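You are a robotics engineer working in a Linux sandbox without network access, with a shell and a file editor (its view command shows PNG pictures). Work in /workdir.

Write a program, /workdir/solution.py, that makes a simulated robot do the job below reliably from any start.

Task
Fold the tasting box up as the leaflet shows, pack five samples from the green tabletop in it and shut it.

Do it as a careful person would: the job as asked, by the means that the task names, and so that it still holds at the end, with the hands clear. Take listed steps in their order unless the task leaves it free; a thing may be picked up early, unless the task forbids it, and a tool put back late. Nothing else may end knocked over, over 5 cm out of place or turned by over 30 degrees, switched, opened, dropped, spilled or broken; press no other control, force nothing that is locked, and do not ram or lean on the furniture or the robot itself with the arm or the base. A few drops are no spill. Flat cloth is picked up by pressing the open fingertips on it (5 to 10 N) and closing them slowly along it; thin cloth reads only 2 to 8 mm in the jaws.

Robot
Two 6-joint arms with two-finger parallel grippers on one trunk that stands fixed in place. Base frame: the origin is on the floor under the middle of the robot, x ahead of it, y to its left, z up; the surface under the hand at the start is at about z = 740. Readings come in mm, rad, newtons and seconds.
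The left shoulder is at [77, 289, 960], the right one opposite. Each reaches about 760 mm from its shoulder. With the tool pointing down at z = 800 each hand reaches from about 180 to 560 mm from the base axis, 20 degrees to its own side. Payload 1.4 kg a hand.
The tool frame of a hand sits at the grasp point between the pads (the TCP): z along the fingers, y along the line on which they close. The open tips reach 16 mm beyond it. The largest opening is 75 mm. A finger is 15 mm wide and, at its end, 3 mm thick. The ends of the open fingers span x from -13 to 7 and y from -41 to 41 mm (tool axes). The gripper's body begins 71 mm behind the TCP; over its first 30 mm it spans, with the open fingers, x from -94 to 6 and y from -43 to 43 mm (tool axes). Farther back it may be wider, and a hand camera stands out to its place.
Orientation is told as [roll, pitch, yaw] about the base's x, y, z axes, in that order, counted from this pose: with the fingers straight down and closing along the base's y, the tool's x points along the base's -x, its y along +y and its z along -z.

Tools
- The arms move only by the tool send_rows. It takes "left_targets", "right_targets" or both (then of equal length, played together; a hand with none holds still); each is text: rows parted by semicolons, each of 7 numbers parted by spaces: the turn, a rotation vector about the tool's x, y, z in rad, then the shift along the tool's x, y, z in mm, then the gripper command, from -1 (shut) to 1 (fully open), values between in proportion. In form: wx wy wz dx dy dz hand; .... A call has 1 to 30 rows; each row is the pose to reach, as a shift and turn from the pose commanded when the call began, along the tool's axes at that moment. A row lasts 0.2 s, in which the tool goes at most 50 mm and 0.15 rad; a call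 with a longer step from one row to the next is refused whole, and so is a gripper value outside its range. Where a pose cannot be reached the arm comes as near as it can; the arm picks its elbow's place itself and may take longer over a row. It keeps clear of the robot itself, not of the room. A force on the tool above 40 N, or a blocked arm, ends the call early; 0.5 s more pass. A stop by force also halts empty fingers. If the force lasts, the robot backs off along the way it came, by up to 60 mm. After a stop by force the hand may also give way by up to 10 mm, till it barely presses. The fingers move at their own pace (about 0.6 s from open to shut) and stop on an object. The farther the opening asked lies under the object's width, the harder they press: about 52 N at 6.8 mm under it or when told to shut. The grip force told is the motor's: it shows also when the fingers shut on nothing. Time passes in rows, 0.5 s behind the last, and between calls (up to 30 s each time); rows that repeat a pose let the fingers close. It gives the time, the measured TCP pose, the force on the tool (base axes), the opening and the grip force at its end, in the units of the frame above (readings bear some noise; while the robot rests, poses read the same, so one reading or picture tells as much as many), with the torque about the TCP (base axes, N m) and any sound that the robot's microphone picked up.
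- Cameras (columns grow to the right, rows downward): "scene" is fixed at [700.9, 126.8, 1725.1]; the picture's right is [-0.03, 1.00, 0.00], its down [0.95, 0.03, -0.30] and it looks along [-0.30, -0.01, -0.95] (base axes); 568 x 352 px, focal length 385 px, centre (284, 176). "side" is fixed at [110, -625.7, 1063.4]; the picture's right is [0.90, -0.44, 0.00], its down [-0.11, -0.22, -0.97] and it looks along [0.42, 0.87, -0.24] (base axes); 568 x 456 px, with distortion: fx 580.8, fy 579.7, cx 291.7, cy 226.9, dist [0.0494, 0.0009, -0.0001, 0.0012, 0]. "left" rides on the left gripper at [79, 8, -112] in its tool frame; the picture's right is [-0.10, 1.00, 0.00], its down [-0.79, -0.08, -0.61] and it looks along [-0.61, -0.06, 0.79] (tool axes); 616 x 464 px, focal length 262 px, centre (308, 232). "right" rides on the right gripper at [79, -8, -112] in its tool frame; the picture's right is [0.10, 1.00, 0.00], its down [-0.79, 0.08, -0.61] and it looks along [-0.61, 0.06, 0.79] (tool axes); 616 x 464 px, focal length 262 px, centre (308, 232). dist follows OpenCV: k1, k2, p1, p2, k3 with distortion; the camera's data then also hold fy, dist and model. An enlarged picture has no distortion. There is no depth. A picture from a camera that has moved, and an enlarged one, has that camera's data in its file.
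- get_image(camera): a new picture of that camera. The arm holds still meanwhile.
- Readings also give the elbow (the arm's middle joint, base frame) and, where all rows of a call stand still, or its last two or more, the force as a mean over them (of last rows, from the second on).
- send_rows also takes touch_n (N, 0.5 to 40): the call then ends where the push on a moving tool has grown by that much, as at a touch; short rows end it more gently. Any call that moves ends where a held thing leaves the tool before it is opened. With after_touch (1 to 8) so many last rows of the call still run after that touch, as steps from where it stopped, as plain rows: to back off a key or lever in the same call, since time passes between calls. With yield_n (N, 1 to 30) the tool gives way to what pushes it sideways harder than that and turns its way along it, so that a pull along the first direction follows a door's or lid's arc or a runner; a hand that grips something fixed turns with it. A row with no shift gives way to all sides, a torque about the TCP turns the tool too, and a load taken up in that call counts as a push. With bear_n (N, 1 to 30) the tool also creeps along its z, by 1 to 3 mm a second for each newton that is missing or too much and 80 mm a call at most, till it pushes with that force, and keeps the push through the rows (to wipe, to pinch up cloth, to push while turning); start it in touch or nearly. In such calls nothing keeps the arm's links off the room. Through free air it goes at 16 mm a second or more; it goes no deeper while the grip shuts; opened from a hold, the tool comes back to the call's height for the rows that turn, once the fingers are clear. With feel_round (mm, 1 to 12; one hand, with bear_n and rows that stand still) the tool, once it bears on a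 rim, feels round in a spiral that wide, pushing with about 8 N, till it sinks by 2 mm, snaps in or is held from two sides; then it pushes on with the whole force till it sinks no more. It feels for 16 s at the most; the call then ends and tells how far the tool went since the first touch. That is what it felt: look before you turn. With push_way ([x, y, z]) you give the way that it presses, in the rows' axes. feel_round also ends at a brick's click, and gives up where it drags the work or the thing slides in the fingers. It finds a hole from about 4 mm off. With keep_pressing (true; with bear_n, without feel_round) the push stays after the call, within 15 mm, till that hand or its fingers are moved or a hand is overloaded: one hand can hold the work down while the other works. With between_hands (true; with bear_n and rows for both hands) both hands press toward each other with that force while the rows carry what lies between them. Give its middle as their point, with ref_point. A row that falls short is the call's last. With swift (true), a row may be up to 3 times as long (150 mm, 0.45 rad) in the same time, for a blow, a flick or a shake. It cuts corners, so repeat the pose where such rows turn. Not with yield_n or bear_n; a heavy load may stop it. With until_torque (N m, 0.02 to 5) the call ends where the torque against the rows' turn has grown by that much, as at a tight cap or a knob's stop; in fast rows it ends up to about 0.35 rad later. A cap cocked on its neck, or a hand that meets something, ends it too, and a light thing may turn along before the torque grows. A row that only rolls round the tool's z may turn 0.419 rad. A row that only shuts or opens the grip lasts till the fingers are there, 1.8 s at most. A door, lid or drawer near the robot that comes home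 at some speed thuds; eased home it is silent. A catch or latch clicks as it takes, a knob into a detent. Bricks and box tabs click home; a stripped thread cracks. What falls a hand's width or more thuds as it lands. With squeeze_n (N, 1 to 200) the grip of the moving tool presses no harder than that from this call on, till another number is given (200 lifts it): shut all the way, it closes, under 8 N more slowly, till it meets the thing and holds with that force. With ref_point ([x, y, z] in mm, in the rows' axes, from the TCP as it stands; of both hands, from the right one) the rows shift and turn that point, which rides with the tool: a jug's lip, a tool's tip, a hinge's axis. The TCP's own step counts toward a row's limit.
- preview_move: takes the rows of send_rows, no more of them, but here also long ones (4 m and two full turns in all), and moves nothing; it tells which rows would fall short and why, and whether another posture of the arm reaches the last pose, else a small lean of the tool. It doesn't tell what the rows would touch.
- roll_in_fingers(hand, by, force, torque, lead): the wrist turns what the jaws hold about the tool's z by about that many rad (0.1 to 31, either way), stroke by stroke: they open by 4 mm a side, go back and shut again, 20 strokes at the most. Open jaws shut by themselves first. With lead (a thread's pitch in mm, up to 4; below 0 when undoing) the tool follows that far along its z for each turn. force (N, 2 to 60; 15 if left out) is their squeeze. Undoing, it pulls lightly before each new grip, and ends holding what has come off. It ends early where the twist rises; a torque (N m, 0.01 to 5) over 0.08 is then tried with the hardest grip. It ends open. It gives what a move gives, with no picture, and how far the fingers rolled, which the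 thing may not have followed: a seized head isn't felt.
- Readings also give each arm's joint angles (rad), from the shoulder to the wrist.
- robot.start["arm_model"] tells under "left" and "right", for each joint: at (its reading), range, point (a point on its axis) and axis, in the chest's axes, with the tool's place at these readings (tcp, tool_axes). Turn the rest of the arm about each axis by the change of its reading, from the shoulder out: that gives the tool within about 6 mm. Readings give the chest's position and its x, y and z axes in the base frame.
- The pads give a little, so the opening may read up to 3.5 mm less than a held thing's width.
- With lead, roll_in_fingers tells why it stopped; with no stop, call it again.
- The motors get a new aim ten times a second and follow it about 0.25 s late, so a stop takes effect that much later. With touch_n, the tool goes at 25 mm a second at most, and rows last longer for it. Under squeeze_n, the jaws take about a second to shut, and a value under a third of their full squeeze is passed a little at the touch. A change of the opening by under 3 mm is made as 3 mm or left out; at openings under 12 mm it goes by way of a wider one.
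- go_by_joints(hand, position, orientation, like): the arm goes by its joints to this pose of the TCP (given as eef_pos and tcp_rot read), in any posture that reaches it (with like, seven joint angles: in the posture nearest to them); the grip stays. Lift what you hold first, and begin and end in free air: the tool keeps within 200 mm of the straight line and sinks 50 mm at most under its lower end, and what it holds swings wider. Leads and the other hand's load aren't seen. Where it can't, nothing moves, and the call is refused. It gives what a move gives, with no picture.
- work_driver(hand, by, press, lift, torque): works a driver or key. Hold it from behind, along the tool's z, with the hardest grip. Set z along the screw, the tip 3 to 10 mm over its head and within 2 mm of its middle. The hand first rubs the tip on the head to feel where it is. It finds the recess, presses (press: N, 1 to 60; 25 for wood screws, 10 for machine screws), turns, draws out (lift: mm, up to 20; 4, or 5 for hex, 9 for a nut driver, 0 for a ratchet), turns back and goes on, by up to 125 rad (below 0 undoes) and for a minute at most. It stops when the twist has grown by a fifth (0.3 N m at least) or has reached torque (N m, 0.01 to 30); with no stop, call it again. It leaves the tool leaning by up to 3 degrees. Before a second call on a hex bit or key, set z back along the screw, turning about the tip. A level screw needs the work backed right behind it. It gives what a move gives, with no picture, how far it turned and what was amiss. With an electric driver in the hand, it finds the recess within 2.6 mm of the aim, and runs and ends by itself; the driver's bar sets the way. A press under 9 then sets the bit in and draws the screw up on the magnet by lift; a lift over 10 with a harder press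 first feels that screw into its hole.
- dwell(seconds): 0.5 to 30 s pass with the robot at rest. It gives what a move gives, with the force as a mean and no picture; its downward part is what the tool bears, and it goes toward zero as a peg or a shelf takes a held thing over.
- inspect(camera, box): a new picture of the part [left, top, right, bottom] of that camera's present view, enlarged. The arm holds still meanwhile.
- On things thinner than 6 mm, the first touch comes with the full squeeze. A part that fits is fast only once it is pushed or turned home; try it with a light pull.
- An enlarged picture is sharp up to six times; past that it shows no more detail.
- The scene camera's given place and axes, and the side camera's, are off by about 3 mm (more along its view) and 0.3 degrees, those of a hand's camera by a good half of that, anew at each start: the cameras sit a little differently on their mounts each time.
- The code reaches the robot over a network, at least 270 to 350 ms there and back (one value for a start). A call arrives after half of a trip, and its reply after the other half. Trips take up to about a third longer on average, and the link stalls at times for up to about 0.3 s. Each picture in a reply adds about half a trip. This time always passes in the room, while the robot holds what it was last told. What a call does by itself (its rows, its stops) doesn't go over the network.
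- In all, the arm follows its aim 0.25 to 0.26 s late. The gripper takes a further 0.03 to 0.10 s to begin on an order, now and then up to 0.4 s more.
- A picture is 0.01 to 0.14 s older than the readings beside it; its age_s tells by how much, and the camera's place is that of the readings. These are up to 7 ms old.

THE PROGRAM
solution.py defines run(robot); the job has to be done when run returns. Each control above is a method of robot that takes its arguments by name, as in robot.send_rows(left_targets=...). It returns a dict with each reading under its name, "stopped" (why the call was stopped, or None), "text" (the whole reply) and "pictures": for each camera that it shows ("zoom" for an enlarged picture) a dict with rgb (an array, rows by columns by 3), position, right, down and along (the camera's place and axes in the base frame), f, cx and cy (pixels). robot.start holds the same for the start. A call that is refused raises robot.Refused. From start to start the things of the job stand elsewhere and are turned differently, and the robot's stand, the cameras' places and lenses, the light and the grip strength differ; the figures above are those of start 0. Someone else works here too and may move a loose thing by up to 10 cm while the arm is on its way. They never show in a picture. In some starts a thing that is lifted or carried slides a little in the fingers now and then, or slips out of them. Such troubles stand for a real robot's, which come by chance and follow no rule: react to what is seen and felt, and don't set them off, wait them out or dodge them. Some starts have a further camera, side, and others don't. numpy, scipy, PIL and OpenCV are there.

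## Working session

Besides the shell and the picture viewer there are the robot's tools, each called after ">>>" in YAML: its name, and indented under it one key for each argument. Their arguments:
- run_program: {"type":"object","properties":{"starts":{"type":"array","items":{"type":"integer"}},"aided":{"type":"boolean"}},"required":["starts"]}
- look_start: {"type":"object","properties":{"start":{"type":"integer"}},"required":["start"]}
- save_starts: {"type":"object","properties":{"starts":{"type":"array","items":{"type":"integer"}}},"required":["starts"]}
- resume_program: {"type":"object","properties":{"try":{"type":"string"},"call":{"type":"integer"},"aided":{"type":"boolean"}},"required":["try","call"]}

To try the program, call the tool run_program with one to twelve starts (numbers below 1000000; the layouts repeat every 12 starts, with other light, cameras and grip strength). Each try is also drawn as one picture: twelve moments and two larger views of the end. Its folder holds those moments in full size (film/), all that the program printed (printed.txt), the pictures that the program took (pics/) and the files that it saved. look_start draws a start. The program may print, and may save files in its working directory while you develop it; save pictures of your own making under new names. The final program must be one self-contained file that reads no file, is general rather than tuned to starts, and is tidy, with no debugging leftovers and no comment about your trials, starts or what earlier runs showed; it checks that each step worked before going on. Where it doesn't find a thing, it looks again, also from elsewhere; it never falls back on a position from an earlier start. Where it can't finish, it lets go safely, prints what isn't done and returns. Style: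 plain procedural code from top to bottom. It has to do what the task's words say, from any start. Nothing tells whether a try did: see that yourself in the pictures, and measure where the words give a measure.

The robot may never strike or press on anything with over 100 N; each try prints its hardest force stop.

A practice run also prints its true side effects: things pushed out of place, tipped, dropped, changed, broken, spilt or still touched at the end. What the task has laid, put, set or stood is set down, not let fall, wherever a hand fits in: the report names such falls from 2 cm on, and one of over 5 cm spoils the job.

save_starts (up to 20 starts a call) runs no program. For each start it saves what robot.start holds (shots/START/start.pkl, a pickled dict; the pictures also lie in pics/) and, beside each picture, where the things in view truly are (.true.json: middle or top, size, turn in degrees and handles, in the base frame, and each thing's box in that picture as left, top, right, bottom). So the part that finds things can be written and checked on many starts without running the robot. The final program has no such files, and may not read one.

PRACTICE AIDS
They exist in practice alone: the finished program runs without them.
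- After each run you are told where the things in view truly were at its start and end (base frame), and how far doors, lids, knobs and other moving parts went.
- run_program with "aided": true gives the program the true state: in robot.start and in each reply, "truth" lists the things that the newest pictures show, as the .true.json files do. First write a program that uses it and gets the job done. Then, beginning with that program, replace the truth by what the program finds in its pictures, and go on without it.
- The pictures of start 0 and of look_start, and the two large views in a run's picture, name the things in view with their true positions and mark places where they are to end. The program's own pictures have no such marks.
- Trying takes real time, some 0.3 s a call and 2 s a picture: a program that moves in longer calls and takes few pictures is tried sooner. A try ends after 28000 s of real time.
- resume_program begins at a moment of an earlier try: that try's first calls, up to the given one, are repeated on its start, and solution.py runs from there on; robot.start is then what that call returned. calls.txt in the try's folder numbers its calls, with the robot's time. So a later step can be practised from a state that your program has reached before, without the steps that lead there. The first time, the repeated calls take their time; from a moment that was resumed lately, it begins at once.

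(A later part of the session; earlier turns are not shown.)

>>> run_program:
  starts: [13,14,15,16,18,21,22,23,24]
  aided: true

```text
start 13: the program ran to its end; ended at 1110 s after 429 calls; force stops 0; side effects: none; picture: runs/061_start13/film.png
truly, at the start (base frame, mm): tasting box middle [448.0, 135.0, 741.0], turned 7.0 degrees; sample middle [459.0, -127.0, 751.0], turned -95.0 degrees; tasting box inside top [448.0, 137.0, 743.0], turned 7.0 degrees; sample middle [586.0, -145.0, 751.0], turned -96.0 degrees; sample middle [337.0, -111.0, 751.0], turned -96.0 degrees; sample middle [277.0, -69.0, 751.0], turned -82.0 degrees; sample middle [523.0, -116.0, 751.0], turned -88.0 degrees; tasting box left side middle [327.0, 120.0, 741.0], turned to -0.0 degrees (shut 90.0, open 0.0); salver middle [400.0, -298.0, 750.0], turned -90.0 degrees; tasting box left back ear middle [314.0, 221.0, 741.0], turned to 0.0 degrees (shut 90.0, open 0.0); tasting box left front ear middle [340.0, 18.0, 741.0], turned to -0.0 degrees (shut 90.0, open 0.0); tasting box inner wall middle [468.0, -23.0, 741.0], turned to 0.0 degrees (shut 90.0, open 0.0); tasting box wall top middle [464.0, 5.0, 741.0], turned to 0.0 degrees (shut 90.0, open 0.0); tasting box back wall middle [435.0, 237.0, 741.0], turned to 0.0 degrees (shut 90.0, open 0.0); tasting box front wall middle [461.0, 34.0, 741.0], turned to -0.0 degrees (shut 90.0, open 0.0); tasting box left lid wing middle [312.0, 322.0, 741.0], turned to 0.0 degrees (shut 90.0, open 0.0)
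truly, at the end (base frame, mm): tasting box middle [423.0, 90.0, 741.0], turned 1.0 degrees; sample middle [495.0, 92.0, 754.0], turned -84.0 degrees; tasting box inside top [423.0, 91.0, 743.0], turned 1.0 degrees; sample middle [466.0, 96.0, 754.0], turned -82.0 degrees; sample middle [436.0, 93.0, 754.0], turned -84.0 degrees; sample middle [404.0, 89.0, 754.0], turned -85.0 degrees; sample middle [368.0, 86.0, 754.0], turned -89.0 degrees; salver middle [400.0, -298.0, 750.0], turned -90.0 degrees; tasting box left back ear middle [354.0, 162.0, 767.0], turned to 89.4 degrees (shut 90.0, open 0.0); tasting box back wall middle [422.0, 167.0, 767.0], turned to 87.3 degrees (shut 90.0, open 0.0); tasting box right back ear middle [491.0, 164.0, 767.0], turned to 89.4 degrees (shut 90.0, open 0.0); tasting box left lid wing middle [330.0, 92.0, 776.0], turned to 88.5 degrees (shut 90.0, open 0.0); tasting box left side middle [326.0, 89.0, 767.0], turned to 89.0 degrees (shut 90.0, open 0.0); tasting box lid middle [423.0, 97.0, 796.0], turned to 90.2 degrees (shut 90.0, open 0.0)
truly, parts that move: tasting box left side turns from 90 (shut) to 0 (open) degrees: -0 at the start, -0 to 135.1 on the way, 89 at the end; tasting box left back ear turns from 90 (shut) to 0 (open) degrees: 0 at the start, -1.5 to 148.3 on the way, 89.4 at the end; tasting box left front ear turns from 90 (shut) to 0 (open) degrees: -0 at the start, -1.6 to 146.8 on the way, 89.6 at the end; tasting box inner wall turns from 90 (shut) to 0 (open) degrees: 0 at the start, 0 to 109.3 on the way, 99.2 at the end; tasting box wall top turns from 90 (shut) to 0 (open) degrees: 0 at the start, -0.1 to 98.1 on the way, 79.9 at the end; tasting box back wall turns from 90 (shut) to 0 (open) degrees: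 0 at the start, -1.3 to 90.5 on the way, 87.3 at the end; tasting box front wall turns from 90 (shut) to 0 (open) degrees: -0 at the start, -1.4 to 90.5 on the way, 89.5 at the end; tasting box left lid wing turns from 90 (shut) to 0 (open) degrees: 0 at the start, 0 to 149 on the way, 88.5 at the end
reached END rs#68 tei#203 ff#246 rbw#269 fwaf#295 ps#334 sl#405 wall 2184

start 14: the program ran to its end; ended at 1355 s after 545 calls; force stops 1, the hardest at 40 N; side effects: tb sample4 was dropped, not set down; sample was let fall 5 cm into its place; picture: runs/061_start14/film.png
truly, at the start (base frame, mm): tasting box middle [327.0, 119.0, 741.0], turned 11.0 degrees; sample middle [339.0, -158.0, 751.0], turned -73.0 degrees; tasting box inside top [326.0, 121.0, 743.0], turned 11.0 degrees; sample middle [242.0, -139.0, 751.0], turned -70.0 degrees; sample middle [460.0, -127.0, 751.0], turned -93.0 degrees; sample middle [410.0, -180.0, 751.0], turned -86.0 degrees; sample middle [515.0, -108.0, 751.0], turned -90.0 degrees; tasting box front wall middle [347.0, 19.0, 741.0], turned to -0.0 degrees (shut 90.0, open 0.0); tasting box wall top middle [353.0, -9.0, 741.0], turned to 0.0 degrees (shut 90.0, open 0.0); tasting box left side middle [207.0, 95.0, 741.0], turned to -0.0 degrees (shut 90.0, open 0.0); tasting box back wall middle [306.0, 219.0, 741.0], turned to 0.0 degrees (shut 90.0, open 0.0); tasting box right side middle [446.0, 143.0, 741.0], turned to -0.0 degrees (shut 90.0, open 0.0); tasting box inner wall middle [358.0, -37.0, 741.0], turned to 0.0 degrees (shut 90.0, open 0.0); tasting box left front ear middle [227.0, -6.0, 741.0], turned to -0.0 degrees (shut 90.0, open 0.0); tasting box right front ear middle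 [467.0, 43.0, 741.0], turned to -0.0 degrees (shut 90.0, open 0.0); tasting box left back ear middle [187.0, 195.0, 741.0], turned to 0.0 degrees (shut 90.0, open 0.0)
truly, at the end (base frame, mm): tasting box middle [434.0, 76.0, 741.0], turned 8.0 degrees; sample middle [505.0, 92.0, 754.0], turned -77.0 degrees; tasting box inside top [433.0, 77.0, 743.0], turned 8.0 degrees; sample middle [475.0, 87.0, 754.0], turned -79.0 degrees; sample middle [449.0, 81.0, 754.0], turned -81.0 degrees; sample middle [394.0, 72.0, 754.0], turned -78.0 degrees; sample middle [421.0, 84.0, 755.0], turned -81.0 degrees; tasting box left lid wing middle [308.0, 256.0, 785.0], turned to 71.7 degrees (shut 90.0, open 0.0); tasting box left back ear middle [355.0, 139.0, 767.0], turned to 88.0 degrees (shut 90.0, open 0.0); tasting box left side middle [338.0, 62.0, 767.0], turned to 89.1 degrees (shut 90.0, open 0.0); tasting box lid middle [405.0, 270.0, 766.0], turned to -2.0 degrees (shut 90.0, open 0.0); tasting box back wall middle [419.0, 176.0, 747.0], turned to 12.9 degrees (shut 90.0, open 0.0); tasting box lid flap middle [394.0, 348.0, 799.0], turned to 54.5 degrees (shut 90.0, open 0.0); tasting box right back ear middle [491.0, 161.0, 768.0], turned to 83.7 degrees (shut 90.0, open 0.0); tasting box left front ear middle [378.0, -7.0, 767.0], turned to 89.6 degrees (shut 90.0, open 0.0); tasting box right lid wing middle [497.0, 283.0, 786.0], turned to 88.6 degrees (shut 90.0, open 0.0)
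truly, parts that move: tasting box front wall turns from 90 (shut) to 0 (open) degrees: -0 at the start, -1.2 to 90.5 on the way, 89.5 at the end; tasting box wall top turns from 90 (shut) to 0 (open) degrees: 0 at the start, -0.1 to 97.4 on the way, 79.5 at the end; tasting box left side turns from 90 (shut) to 0 (open) degrees: -0 at the start, -0 to 134.4 on the way, 89.1 at the end; tasting box back wall turns from 90 (shut) to 0 (open) degrees: 0 at the start, -1.3 to 43.2 on the way, 12.9 at the end; tasting box right side turns from 90 (shut) to 0 (open) degrees: -0 at the start, -0 to 135.3 on the way, 88.7 at the end; tasting box inner wall turns from 90 (shut) to 0 (open) degrees: 0 at the start, -0.1 to 111 on the way, 99.5 at the end; tasting box left front ear turns from 90 (shut) to 0 (open) degrees: -0 at the start, -1 to 146.5 on the way, 89.6 at the end; tasting box right front ear turns from 90 (shut) to 0 (open) degrees: -0 at the start, -1.9 to 140.7 on the way, 89.6 at the end
raising the sides: stopped in row 8 (left hand): the force on the tool passed its limit at 40 N (the readings are from after the stop); the commanded pose is now the measured one; looking again
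A sample was missed or has slipped; looking again
packing the samples: the sample is not where it was; looking again
packing the samples: the sample is not where it was; looking again
packing the samples: the sample is not where it was; looking again
packing the samples: the sample is not where it was; looking again
packing the samples: the sample is not where it was; looking again
packing the samples: the sample is not where it was; looking again
packing the samples: the sample is not where it was; looking again
packing the samples: the sample is not where it was; looking again
packing the samples: the sample is not where it was; looking again
packing the samples: the sample is not where it was; looking again
packing the samples: the sample is not where it was; looking again
STUCK in pack_samples packing the samples rs#68 tei#201 ff#251 rbw#274 fwaf#297 ps#336

start 15: the program ran to its end; ended at 1260 s after 493 calls; force stops 1, the hardest at 40 N; side effects: sv tray tipped; sv tray was pushed out of place; sv tray was dropped, not set down; picture: runs/061_start15/film.png
truly, at the start (base frame, mm): tasting box middle [504.0, 191.0, 741.0], turned 16.0 degrees; sample middle [406.0, -59.0, 751.0], turned -86.0 degrees; tasting box inside top [504.0, 193.0, 743.0], turned 16.0 degrees; sample middle [486.0, -72.0, 751.0], turned -96.0 degrees; sample middle [719.0, 3.0, 751.0], turned -88.0 degrees; sample middle [596.0, -65.0, 751.0], turned -109.0 degrees; sample middle [535.0, -68.0, 751.0], turned -94.0 degrees; tasting box left back ear middle [359.0, 255.0, 741.0], turned to 0.0 degrees (shut 90.0, open 0.0); tasting box left side middle [387.0, 157.0, 741.0], turned to -0.0 degrees (shut 90.0, open 0.0); tasting box left lid wing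 middle [342.0, 355.0, 741.0], turned to 0.0 degrees (shut 90.0, open 0.0); tasting box back wall middle [476.0, 289.0, 741.0], turned to 0.0 degrees (shut 90.0, open 0.0); tasting box left front ear middle [415.0, 59.0, 741.0], turned to -0.0 degrees (shut 90.0, open 0.0); tasting box lid middle [450.0, 383.0, 741.0], turned to 0.0 degrees (shut 90.0, open 0.0); tasting box front wall middle [533.0, 93.0, 741.0], turned to -0.0 degrees (shut 90.0, open 0.0); tasting box wall top middle [540.0, 65.0, 741.0], turned to 0.0 degrees (shut 90.0, open 0.0); tasting box lid flap middle [424.0, 472.0, 741.0], turned to -0.0 degrees (shut 90.0, open 0.0)
truly, at the end (base frame, mm): tasting box middle [395.0, 113.0, 741.0], turned -8.0 degrees; sample middle [468.0, 102.0, 754.0], turned -92.0 degrees; tasting box inside top [395.0, 114.0, 743.0], turned -8.0 degrees; sample middle [440.0, 112.0, 754.0], turned -93.0 degrees; sample middle [410.0, 111.0, 754.0], turned -92.0 degrees; sample middle [382.0, 119.0, 754.0], turned -91.0 degrees; sample middle [346.0, 122.0, 754.0], turned -95.0 degrees; tasting box left back ear middle [338.0, 195.0, 767.0], turned to 89.6 degrees (shut 90.0, open 0.0); tasting box back wall middle [406.0, 190.0, 767.0], turned to 87.5 degrees (shut 90.0, open 0.0); tasting box left lid wing middle [303.0, 130.0, 773.0], turned to 87.8 degrees (shut 90.0, open 0.0); tasting box left side middle [299.0, 126.0, 767.0], turned to 89.2 degrees (shut 90.0, open 0.0); tasting box right back ear middle [473.0, 176.0, 767.0], turned to 89.7 degrees (shut 90.0, open 0.0); tasting box lid middle [396.0, 120.0, 793.0], turned to 92.1 degrees (shut 90.0, open 0.0)
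truly, parts that move: tasting box left back ear turns from 90 (shut) to 0 (open) degrees: 0 at the start, -1.5 to 147.5 on the way, 89.6 at the end; tasting box left side turns from 90 (shut) to 0 (open) degrees: -0 at the start, -0 to 134.2 on the way, 89.2 at the end; tasting box left lid wing turns from 90 (shut) to 0 (open) degrees: 0 at the start, 0 to 147.9 on the way, 87.8 at the end; tasting box back wall turns from 90 (shut) to 0 (open) degrees: 0 at the start, -1.3 to 90.5 on the way, 87.5 at the end; tasting box left front ear turns from 90 (shut) to 0 (open) degrees: -0 at the start, -1.2 to 146.8 on the way, 89.6 at the end; tasting box lid turns from 90 (shut) to 0 (open) degrees: 0 at the start, -6.6 to 92.1 on the way, 92.1 at the end; tasting box front wall turns from 90 (shut) to 0 (open) degrees: -0 at the start, -1.8 to 90.5 on the way, 89.5 at the end; tasting box wall top turns from 90 (shut) to 0 (open) degrees: 0 at the start, -0.2 to 97 on the way, 79.9 at the end
raising the sides: stopped in row 5 (left hand): the force on the tool passed its limit at 40 N (the readings are from after the stop); the commanded pose is now the measured one; looking again
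packing the samples: stopped in row 30 (right hand): the arm was blocked (hand on something outside); the commanded pose is now the measured one; looking again
reached END rs#68 tei#235 ff#282 rbw#304 fwaf#327 ps#366 sl#465 wall 2356

start 16: the program ran to its end; ended at 1047 s after 392 calls; force stops 0; side effects: none; picture: runs/061_start16/film.png
truly, at the start (base frame, mm): tasting box middle [342.0, -18.0, 741.0], turned 6.0 degrees; sample middle [471.0, -257.0, 751.0], turned -91.0 degrees; tasting box inside top [342.0, -16.0, 743.0], turned 6.0 degrees; sample middle [251.0, -246.0, 751.0], turned -72.0 degrees; sample middle [412.0, -264.0, 751.0], turned -92.0 degrees; sample middle [540.0, -306.0, 751.0], turned -108.0 degrees; sample middle [338.0, -270.0, 751.0], turned -101.0 degrees; tasting box left side middle [220.0, -31.0, 741.0], turned to 0.0 degrees (shut 90.0, open 0.0); tasting box left back ear middle [209.0, 70.0, 741.0], turned to 0.0 degrees (shut 90.0, open 0.0); tasting box back wall middle [330.0, 84.0, 741.0], turned to 0.0 degrees (shut 90.0, open 0.0); tasting box left front ear middle [232.0, -133.0, 741.0], turned to -0.0 degrees (shut 90.0, open 0.0); tasting box front wall middle [353.0, -119.0, 741.0], turned to -0.0 degrees (shut 90.0, open 0.0); tasting box wall top middle [357.0, -148.0, 741.0], turned to 0.0 degrees (shut 90.0, open 0.0); tasting box left lid wing middle [208.0, 171.0, 741.0], turned to 0.0 degrees (shut 90.0, open 0.0); tasting box inner wall middle [360.0, -176.0, 741.0], turned to 0.0 degrees (shut 90.0, open 0.0); tasting box lid middle [319.0, 180.0, 741.0], turned to 0.0 degrees (shut 90.0, open 0.0)
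truly, at the end (base frame, mm): tasting box middle [428.0, 91.0, 741.0], turned 2.0 degrees; sample middle [503.0, 97.0, 754.0], turned -84.0 degrees; tasting box inside top [428.0, 93.0, 743.0], turned 2.0 degrees; sample middle [471.0, 94.0, 754.0], turned -87.0 degrees; sample middle [439.0, 96.0, 754.0], turned -82.0 degrees; sample middle [405.0, 90.0, 754.0], turned -86.0 degrees; sample middle [566.0, -134.0, 780.0], turned 42.0 degrees; salver middle [350.0, -448.0, 750.0], turned -90.0 degrees; tasting box lid flap middle [419.0, 321.0, 881.0], turned to 52.5 degrees (shut 90.0, open 0.0); tasting box left lid wing middle [329.0, 252.0, 834.0], turned to 87.4 degrees (shut 90.0, open 0.0); tasting box lid middle [422.0, 265.0, 816.0], turned to -0.8 degrees (shut 90.0, open 0.0); tasting box right lid wing middle [514.0, 259.0, 834.0], turned to 88.9 degrees (shut 90.0, open 0.0); tasting box left back ear middle [357.0, 162.0, 768.0], turned to 88.1 degrees (shut 90.0, open 0.0); tasting box back wall middle [425.0, 188.0, 757.0], turned to 38.2 degrees (shut 90.0, open 0.0); tasting box right back ear middle [494.0, 170.0, 768.0], turned to 84.4 degrees (shut 90.0, open 0.0); tasting box left side middle [331.0, 87.0, 767.0], turned to 88.7 degrees (shut 90.0, open 0.0)
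truly, parts that move: tasting box left side turns from 90 (shut) to 0 (open) degrees: 0 at the start, 0 to 123.8 on the way, 88.7 at the end; tasting box left back ear turns from 90 (shut) to 0 (open) degrees: 0 at the start, -0.4 to 148.5 on the way, 88.1 at the end; tasting box back wall turns from 90 (shut) to 0 (open) degrees: 0 at the start, -1.3 to 42.2 on the way, 38.2 at the end; tasting box left front ear turns from 90 (shut) to 0 (open) degrees: -0 at the start, -0.4 to 146.9 on the way, 89.6 at the end; tasting box front wall turns from 90 (shut) to 0 (open) degrees: -0 at the start, -2.2 to 90.5 on the way, 89.5 at the end; tasting box wall top turns from 90 (shut) to 0 (open) degrees: 0 at the start, -0.1 to 96.1 on the way, 79.2 at the end; tasting box left lid wing turns from 90 (shut) to 0 (open) degrees: 0 at the start, -0.5 to 147.2 on the way, 87.4 at the end; tasting box inner wall turns from 90 (shut) to 0 (open) degrees: 0 at the start, -0.2 to 110.8 on the way, 99.9 at the end
packing the samples: stopped in row 11 (right hand): the held thing left the tool; the commanded pose is now the measured one; looking again
packing the samples: the sample is not where it was; looking again
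packing the samples: there is no free way for a sample; looking again
packing the samples: the sample is not where it was; looking again
packing the samples: there is no free way for a sample; looking again
packing the samples: there is no free way for a sample; looking again
packing the samples: there is no free way for a sample; looking again
packing the samples: there is no free way for a sample; looking again
packing the samples: there is no free way for a sample; looking again
packing the samples: there is no free way for a sample; looking again
packing the samples: there is no free way for a sample; looking again
packing the samples: there is no free way for a sample; looking again
STUCK in pack_samples packing the samples rs#68 tei#172 ff#218 rbw#241 fwaf#263 ps#305

start 18: the program ran to its end; ended at 913 s after 357 calls; force stops 0; side effects: none; picture: runs/061_start18/film.png
truly, at the start (base frame, mm): tasting box middle [487.0, 185.0, 741.0], turned -1.0 degrees; sample middle [570.0, -114.0, 751.0], turned -87.0 degrees; tasting box inside top [487.0, 187.0, 743.0], turned -1.0 degrees; sample middle [435.0, -125.0, 751.0], turned -100.0 degrees; sample middle [355.0, -50.0, 751.0], turned -76.0 degrees; sample middle [646.0, -100.0, 751.0], turned -72.0 degrees; sample middle [509.0, -81.0, 751.0], turned -97.0 degrees; tasting box left front ear middle [363.0, 85.0, 741.0], turned to -0.0 degrees (shut 90.0, open 0.0); tasting box left side middle [365.0, 188.0, 741.0], turned to -0.0 degrees (shut 90.0, open 0.0); tasting box left back ear middle [367.0, 290.0, 741.0], turned to 0.0 degrees (shut 90.0, open 0.0); salver middle [450.0, -298.0, 750.0], turned -90.0 degrees; tasting box front wall middle [485.0, 83.0, 741.0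], turned to -0.0 degrees (shut 90.0, open 0.0); tasting box wall top middle [484.0, 54.0, 741.0], turned to 0.0 degrees (shut 90.0, open 0.0); tasting box inner wall middle [484.0, 26.0, 741.0], turned to 0.0 degrees (shut 90.0, open 0.0); tasting box back wall middle [489.0, 287.0, 741.0], turned to 0.0 degrees (shut 90.0, open 0.0); tasting box left lid wing middle [380.0, 390.0, 741.0], turned to 0.0 degrees (shut 90.0, open 0.0)
truly, at the end (base frame, mm): tasting box middle [430.0, 92.0, 742.0], turned -5.0 degrees; sample middle [570.0, -114.0, 751.0], turned -87.0 degrees; tasting box inside top [430.0, 94.0, 743.0], turned -5.0 degrees; sample middle [435.0, -125.0, 751.0], turned -100.0 degrees; sample middle [354.0, -57.0, 751.0], turned -76.0 degrees; sample middle [646.0, -100.0, 751.0], turned -72.0 degrees; sample middle [509.0, -81.0, 751.0], turned -97.0 degrees; tasting box inner wall middle [421.0, -15.0, 813.0], turned to 26.9 degrees (shut 90.0, open 0.0); tasting box wall top middle [421.0, -17.0, 785.0], turned to 19.2 degrees (shut 90.0, open 0.0); tasting box left back ear middle [361.0, 174.0, 774.0], turned to 85.5 degrees (shut 90.0, open 0.0); tasting box front wall middle [423.0, 0.0, 762.0], turned to 51.2 degrees (shut 90.0, open 0.0); tasting box left side middle [327.0, 101.0, 766.0], turned to 74.4 degrees (shut 90.0, open 0.0); tasting box right front ear middle [502.0, 6.0, 776.0], turned to 77.4 degrees (shut 90.0, open 0.0); tasting box left front ear middle [349.0, 21.0, 774.0], turned to 82.3 degrees (shut 90.0, open 0.0); tasting box right side middle [536.0, 84.0, 765.0], turned to 69.0 degrees (shut 90.0, open 0.0); tasting box back wall middle [439.0, 194.0, 742.0], turned to -0.0 degrees (shut 90.0, open 0.0)
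truly, parts that move: tasting box left front ear turns from 90 (shut) to 0 (open) degrees: -0 at the start, -0.6 to 147.3 on the way, 82.3 at the end; tasting box left side turns from 90 (shut) to 0 (open) degrees: -0 at the start, -0 to 126.2 on the way, 74.4 at the end; tasting box left back ear turns from 90 (shut) to 0 (open) degrees: 0 at the start, -1.5 to 148.3 on the way, 85.5 at the end; tasting box front wall turns from 90 (shut) to 0 (open) degrees: -0 at the start, -2.9 to 90.9 on the way, 51.2 at the end; tasting box wall top turns from 90 (shut) to 0 (open) degrees: 0 at the start, -3.6 to 91.2 on the way, 19.2 at the end; tasting box inner wall turns from 90 (shut) to 0 (open) degrees: 0 at the start, -0.2 to 127.2 on the way, 26.9 at the end; tasting box back wall turns from 90 (shut) to 0 (open) degrees: 0 at the start, -2 to 0.8 on the way, -0 at the end; tasting box left lid wing turns from 90 (shut) to 0 (open) degrees: 0 at the start, 0 to 0.6 on the way, 0.6 at the end
folding the front wall: the inner wall does not go down; looking again
folding the front wall: the inner wall does not go down; looking again
folding the front wall: the inner wall does not go down; looking again
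STUCK in fold_front folding the front wall rs#68 tei#197 ff#241

start 21: the program ran to its end; ended at 1151 s after 440 calls; force stops 1, the hardest at 40 N; side effects: none; picture: runs/061_start21/film.png
truly, at the start (base frame, mm): tasting box middle [452.0, 96.0, 741.0], turned 17.0 degrees; sample middle [503.0, -174.0, 751.0], turned -99.0 degrees; tasting box inside top [452.0, 98.0, 743.0], turned 17.0 degrees; sample middle [431.0, -176.0, 751.0], turned -74.0 degrees; sample middle [619.0, -237.0, 751.0], turned -87.0 degrees; sample middle [330.0, -149.0, 751.0], turned -96.0 degrees; sample middle [573.0, -230.0, 751.0], turned -91.0 degrees; tasting box left side middle [335.0, 61.0, 741.0], turned to -0.0 degrees (shut 90.0, open 0.0); tasting box left back ear middle [306.0, 158.0, 741.0], turned to 0.0 degrees (shut 90.0, open 0.0); tasting box left front ear middle [365.0, -37.0, 741.0], turned to -0.0 degrees (shut 90.0, open 0.0); tasting box back wall middle [422.0, 194.0, 741.0], turned to 0.0 degrees (shut 90.0, open 0.0); tasting box left lid wing middle [286.0, 257.0, 741.0], turned to 0.0 degrees (shut 90.0, open 0.0); tasting box front wall middle [482.0, -1.0, 741.0], turned to -0.0 degrees (shut 90.0, open 0.0); tasting box wall top middle [490.0, -29.0, 741.0], turned to 0.0 degrees (shut 90.0, open 0.0); tasting box lid middle [394.0, 287.0, 741.0], turned to 0.0 degrees (shut 90.0, open 0.0); salver middle [450.0, -398.0, 750.0], turned -90.0 degrees
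truly, at the end (base frame, mm): tasting box middle [424.0, 81.0, 741.0], turned 0.0 degrees; sample middle [497.0, 87.0, 754.0], turned -83.0 degrees; tasting box inside top [424.0, 83.0, 743.0], turned 0.0 degrees; sample middle [471.0, 82.0, 754.0], turned -83.0 degrees; sample middle [440.0, 84.0, 754.0], turned -83.0 degrees; sample middle [409.0, 81.0, 754.0], turned -84.0 degrees; sample middle [373.0, 79.0, 754.0], turned -89.0 degrees; salver middle [450.0, -398.0, 750.0], turned -90.0 degrees; tasting box left back ear middle [356.0, 155.0, 767.0], turned to 89.4 degrees (shut 90.0, open 0.0); tasting box back wall middle [424.0, 159.0, 767.0], turned to 87.4 degrees (shut 90.0, open 0.0); tasting box right back ear middle [493.0, 155.0, 767.0], turned to 89.5 degrees (shut 90.0, open 0.0); tasting box left lid wing middle [332.0, 85.0, 774.0], turned to 87.9 degrees (shut 90.0, open 0.0); tasting box left side middle [328.0, 81.0, 767.0], turned to 89.7 degrees (shut 90.0, open 0.0); tasting box lid middle [424.0, 88.0, 794.0], turned to 91.5 degrees (shut 90.0, open 0.0)
truly, parts that move: tasting box left side turns from 90 (shut) to 0 (open) degrees: -0 at the start, -0 to 134.5 on the way, 89.7 at the end; tasting box left back ear turns from 90 (shut) to 0 (open) degrees: 0 at the start, -0.7 to 148.5 on the way, 89.4 at the end; tasting box left front ear turns from 90 (shut) to 0 (open) degrees: -0 at the start, -0.7 to 147.2 on the way, 89.6 at the end; tasting box back wall turns from 90 (shut) to 0 (open) degrees: 0 at the start, -1.3 to 90.5 on the way, 87.4 at the end; tasting box left lid wing turns from 90 (shut) to 0 (open) degrees: 0 at the start, 0 to 147.9 on the way, 87.9 at the end; tasting box front wall turns from 90 (shut) to 0 (open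) degrees: -0 at the start, -2.5 to 90.4 on the way, 89.5 at the end; tasting box wall top turns from 90 (shut) to 0 (open) degrees: 0 at the start, -0.2 to 98.2 on the way, 80 at the end; tasting box lid turns from 90 (shut) to 0 (open) degrees: 0 at the start, -7.5 to 91.5 on the way, 91.5 at the end
raising the sides: stopped in row 6 (left hand): the force on the tool passed its limit at 40 N (the readings are from after the stop); the commanded pose is now the measured one; looking again
reached END rs#70 tei#208 ff#253 rbw#276 fwaf#305 ps#346 sl#415 wall 2347

start 22: the program ran to its end; ended at 1159 s after 438 calls; force stops 0; side effects: none; picture: runs/061_start22/film.png
truly, at the start (base frame, mm): tasting box middle [499.0, 162.0, 741.0], turned 6.0 degrees; sample middle [616.0, -125.0, 751.0], turned -87.0 degrees; tasting box inside top [499.0, 164.0, 743.0], turned 6.0 degrees; sample middle [379.0, -109.0, 751.0], turned -89.0 degrees; sample middle [472.0, -94.0, 751.0], turned -104.0 degrees; sample middle [554.0, -96.0, 751.0], turned -76.0 degrees; sample middle [669.0, -68.0, 751.0], turned -97.0 degrees; tasting box left side middle [378.0, 150.0, 741.0], turned to -0.0 degrees (shut 90.0, open 0.0); tasting box left back ear middle [368.0, 251.0, 741.0], turned to 0.0 degrees (shut 90.0, open 0.0); tasting box left front ear middle [388.0, 48.0, 741.0], turned to -0.0 degrees (shut 90.0, open 0.0); tasting box left lid wing middle [368.0, 353.0, 741.0], turned to 0.0 degrees (shut 90.0, open 0.0); tasting box back wall middle [489.0, 264.0, 741.0], turned to 0.0 degrees (shut 90.0, open 0.0); tasting box front wall middle [509.0, 60.0, 741.0], turned to -0.0 degrees (shut 90.0, open 0.0); salver middle [500.0, -298.0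, 750.0], turned -90.0 degrees; tasting box wall top middle [512.0, 32.0, 741.0], turned to 0.0 degrees (shut 90.0, open 0.0); tasting box lid middle [479.0, 361.0, 741.0], turned to 0.0 degrees (shut 90.0, open 0.0)
truly, at the end (base frame, mm): tasting box middle [432.0, 82.0, 741.0], turned -1.0 degrees; sample middle [504.0, 83.0, 754.0], turned -85.0 degrees; tasting box inside top [432.0, 84.0, 743.0], turned -1.0 degrees; sample middle [475.0, 84.0, 754.0], turned -85.0 degrees; sample middle [445.0, 84.0, 754.0], turned -86.0 degrees; sample middle [413.0, 87.0, 754.0], turned -86.0 degrees; sample middle [375.0, 86.0, 754.0], turned -90.0 degrees; salver middle [500.0, -298.0, 750.0], turned -90.0 degrees; tasting box left back ear middle [364.0, 157.0, 767.0], turned to 89.4 degrees (shut 90.0, open 0.0); tasting box back wall middle [432.0, 160.0, 767.0], turned to 87.4 degrees (shut 90.0, open 0.0); tasting box right back ear middle [501.0, 155.0, 767.0], turned to 89.5 degrees (shut 90.0, open 0.0); tasting box left lid wing middle [339.0, 87.0, 775.0], turned to 88.2 degrees (shut 90.0, open 0.0); tasting box left side middle [335.0, 84.0, 767.0], turned to 89.4 degrees (shut 90.0, open 0.0); tasting box lid middle [432.0, 90.0, 794.0], turned to 91.4 degrees (shut 90.0, open 0.0)
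truly, parts that move: tasting box left side turns from 90 (shut) to 0 (open) degrees: -0 at the start, -0 to 130.1 on the way, 89.4 at the end; tasting box left back ear turns from 90 (shut) to 0 (open) degrees: 0 at the start, -0.5 to 148.2 on the way, 89.4 at the end; tasting box left front ear turns from 90 (shut) to 0 (open) degrees: -0 at the start, -1 to 146.9 on the way, 89.6 at the end; tasting box left lid wing turns from 90 (shut) to 0 (open) degrees: 0 at the start, 0 to 150.2 on the way, 88.2 at the end; tasting box back wall turns from 90 (shut) to 0 (open) degrees: 0 at the start, -1.3 to 90.5 on the way, 87.4 at the end; tasting box front wall turns from 90 (shut) to 0 (open) degrees: -0 at the start, -1.8 to 90.4 on the way, 89.5 at the end; tasting box wall top turns from 90 (shut) to 0 (open) degrees: 0 at the start, -0.1 to 97.8 on the way, 79.9 at the end; tasting box lid turns from 90 (shut) to 0 (open) degrees: 0 at the start, -7.4 to 91.4 on the way, 91.4 at the end
packing the samples: the sample is not where it was; looking again
reached END rs#68 tei#188 ff#232 rbw#255 fwaf#280 ps#319 sl#417 wall 2233

start 23: the program ran to its end; ended at 1059 s after 397 calls; force stops 0; side effects: none; picture: runs/061_start23/film.png
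truly, at the start (base frame, mm): tasting box middle [405.0, 178.0, 741.0], turned 19.0 degrees; sample middle [314.0, -92.0, 751.0], turned -101.0 degrees; tasting box inside top [404.0, 179.0, 743.0], turned 19.0 degrees; sample middle [377.0, -121.0, 751.0], turned -103.0 degrees; sample middle [547.0, -116.0, 751.0], turned -121.0 degrees; sample middle [440.0, -89.0, 751.0], turned -99.0 degrees; sample middle [239.0, -81.0, 751.0], turned -101.0 degrees; tasting box left side middle [289.0, 138.0, 741.0], turned to -0.0 degrees (shut 90.0, open 0.0); tasting box left front ear middle [323.0, 41.0, 741.0], turned to -0.0 degrees (shut 90.0, open 0.0); tasting box left back ear middle [256.0, 234.0, 741.0], turned to 0.0 degrees (shut 90.0, open 0.0); tasting box front wall middle [438.0, 81.0, 741.0], turned to -0.0 degrees (shut 90.0, open 0.0); tasting box wall top middle [448.0, 54.0, 741.0], turned to 0.0 degrees (shut 90.0, open 0.0); tasting box back wall middle [371.0, 274.0, 741.0], turned to 0.0 degrees (shut 90.0, open 0.0); tasting box inner wall middle [457.0, 27.0, 741.0], turned to 0.0 degrees (shut 90.0, open 0.0); tasting box left lid wing middle [233.0, 333.0, 741.0], turned to 0.0 degrees (shut 90.0, open 0.0); salver middle [350.0, -298.0, 750.0], turned -90.0 degrees
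truly, at the end (base frame, mm): tasting box middle [423.0, 83.0, 741.0], turned -2.0 degrees; sample middle [490.0, 82.0, 754.0], turned -85.0 degrees; tasting box inside top [423.0, 84.0, 743.0], turned -2.0 degrees; sample middle [461.0, 82.0, 754.0], turned -86.0 degrees; sample middle [433.0, 84.0, 754.0], turned -88.0 degrees; sample middle [403.0, 86.0, 754.0], turned -86.0 degrees; sample middle [366.0, 87.0, 754.0], turned -90.0 degrees; salver middle [350.0, -298.0, 750.0], turned -90.0 degrees; tasting box left back ear middle [357.0, 158.0, 767.0], turned to 89.4 degrees (shut 90.0, open 0.0); tasting box back wall middle [425.0, 160.0, 767.0], turned to 87.6 degrees (shut 90.0, open 0.0); tasting box left lid wing middle [330.0, 90.0, 771.0], turned to 87.9 degrees (shut 90.0, open 0.0); tasting box right back ear middle [493.0, 154.0, 767.0], turned to 89.5 degrees (shut 90.0, open 0.0); tasting box left side middle [326.0, 85.0, 767.0], turned to 89.5 degrees (shut 90.0, open 0.0)
truly, parts that move: tasting box left side turns from 90 (shut) to 0 (open) degrees: -0 at the start, -0 to 128.8 on the way, 89.5 at the end; tasting box left front ear turns from 90 (shut) to 0 (open) degrees: -0 at the start, -0.6 to 146.9 on the way, 89.6 at the end; tasting box left back ear turns from 90 (shut) to 0 (open) degrees: 0 at the start, -0.9 to 147.9 on the way, 89.4 at the end; tasting box front wall turns from 90 (shut) to 0 (open) degrees: -0 at the start, -6.3 to 90.5 on the way, 89.5 at the end; tasting box wall top turns from 90 (shut) to 0 (open) degrees: 0 at the start, -0.1 to 96.7 on the way, 79.9 at the end; tasting box back wall turns from 90 (shut) to 0 (open) degrees: 0 at the start, -1.3 to 90.5 on the way, 87.6 at the end; tasting box inner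 wall turns from 90 (shut) to 0 (open) degrees: 0 at the start, 0 to 110.1 on the way, 99.3 at the end; tasting box left lid wing turns from 90 (shut) to 0 (open) degrees: 0 at the start, 0 to 147 on the way, 87.9 at the end
packing the samples: the sample is not where it was; looking again
reached END rs#67 tei#170 ff#216 rbw#239 fwaf#263 ps#303 sl#377 wall 2046

start 24: the program ran to its end; ended at 1049 s after 396 calls; force stops 0; side effects: none; picture: runs/061_start24/film.png
truly, at the start (base frame, mm): tasting box middle [419.0, 137.0, 741.0], turned 5.0 degrees; sample middle [547.0, -97.0, 751.0], turned -93.0 degrees; tasting box inside top [418.0, 139.0, 743.0], turned 5.0 degrees; sample middle [363.0, -113.0, 751.0], turned -84.0 degrees; sample middle [502.0, -109.0, 751.0], turned -87.0 degrees; sample middle [447.0, -107.0, 751.0], turned -86.0 degrees; sample middle [621.0, -152.0, 751.0], turned -75.0 degrees; tasting box left side middle [297.0, 127.0, 741.0], turned to -0.0 degrees (shut 90.0, open 0.0); tasting box back wall middle [410.0, 239.0, 741.0], turned to 0.0 degrees (shut 90.0, open 0.0); tasting box left back ear middle [288.0, 228.0, 741.0], turned to 0.0 degrees (shut 90.0, open 0.0); salver middle [450.0, -298.0, 750.0], turned -90.0 degrees; tasting box front wall middle [427.0, 35.0, 741.0], turned to -0.0 degrees (shut 90.0, open 0.0); tasting box left front ear middle [306.0, 24.0, 741.0], turned to -0.0 degrees (shut 90.0, open 0.0); tasting box lid middle [402.0, 335.0, 741.0], turned to 0.0 degrees (shut 90.0, open 0.0); tasting box left lid wing middle [291.0, 329.0, 741.0], turned to 0.0 degrees (shut 90.0, open 0.0); tasting box wall top middle [430.0, 6.0, 741.0], turned to 0.0 degrees (shut 90.0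, open 0.0)
truly, at the end (base frame, mm): tasting box middle [425.0, 80.0, 741.0], turned 0.0 degrees; sample middle [494.0, 82.0, 754.0], turned -88.0 degrees; tasting box inside top [425.0, 82.0, 743.0], turned 0.0 degrees; sample middle [464.0, 83.0, 754.0], turned -87.0 degrees; sample middle [438.0, 82.0, 754.0], turned -83.0 degrees; sample middle [407.0, 83.0, 754.0], turned -83.0 degrees; sample middle [372.0, 77.0, 754.0], turned -89.0 degrees; salver middle [450.0, -298.0, 750.0], turned -90.0 degrees; tasting box left back ear middle [357.0, 154.0, 767.0], turned to 89.4 degrees (shut 90.0, open 0.0); tasting box back wall middle [425.0, 158.0, 767.0], turned to 87.3 degrees (shut 90.0, open 0.0); tasting box right back ear middle [494.0, 154.0, 767.0], turned to 89.5 degrees (shut 90.0, open 0.0); tasting box left lid wing middle [333.0, 84.0, 776.0], turned to 88.3 degrees (shut 90.0, open 0.0); tasting box left side middle [328.0, 80.0, 767.0], turned to 89.2 degrees (shut 90.0, open 0.0); tasting box lid middle [425.0, 88.0, 795.0], turned to 90.4 degrees (shut 90.0, open 0.0)
truly, parts that move: tasting box left side turns from 90 (shut) to 0 (open) degrees: -0 at the start, -0 to 134.6 on the way, 89.2 at the end; tasting box back wall turns from 90 (shut) to 0 (open) degrees: 0 at the start, -1.3 to 90.5 on the way, 87.3 at the end; tasting box left back ear turns from 90 (shut) to 0 (open) degrees: 0 at the start, -0.7 to 148.9 on the way, 89.4 at the end; tasting box front wall turns from 90 (shut) to 0 (open) degrees: -0 at the start, -3 to 90.4 on the way, 89.5 at the end; tasting box left front ear turns from 90 (shut) to 0 (open) degrees: -0 at the start, -0.8 to 146.6 on the way, 89.6 at the end; tasting box lid turns from 90 (shut) to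 0 (open) degrees: 0 at the start, -7.5 to 90.4 on the way, 90.4 at the end; tasting box left lid wing turns from 90 (shut) to 0 (open) degrees: 0 at the start, 0 to 149.1 on the way, 88.3 at the end; tasting box wall top turns from 90 (shut) to 0 (open) degrees: 0 at the start, -0.2 to 98 on the way, 81.2 at the end
reached END rs#67 tei#165 ff#209 rbw#232 fwaf#255 ps#298 sl#370 wall 2178
```

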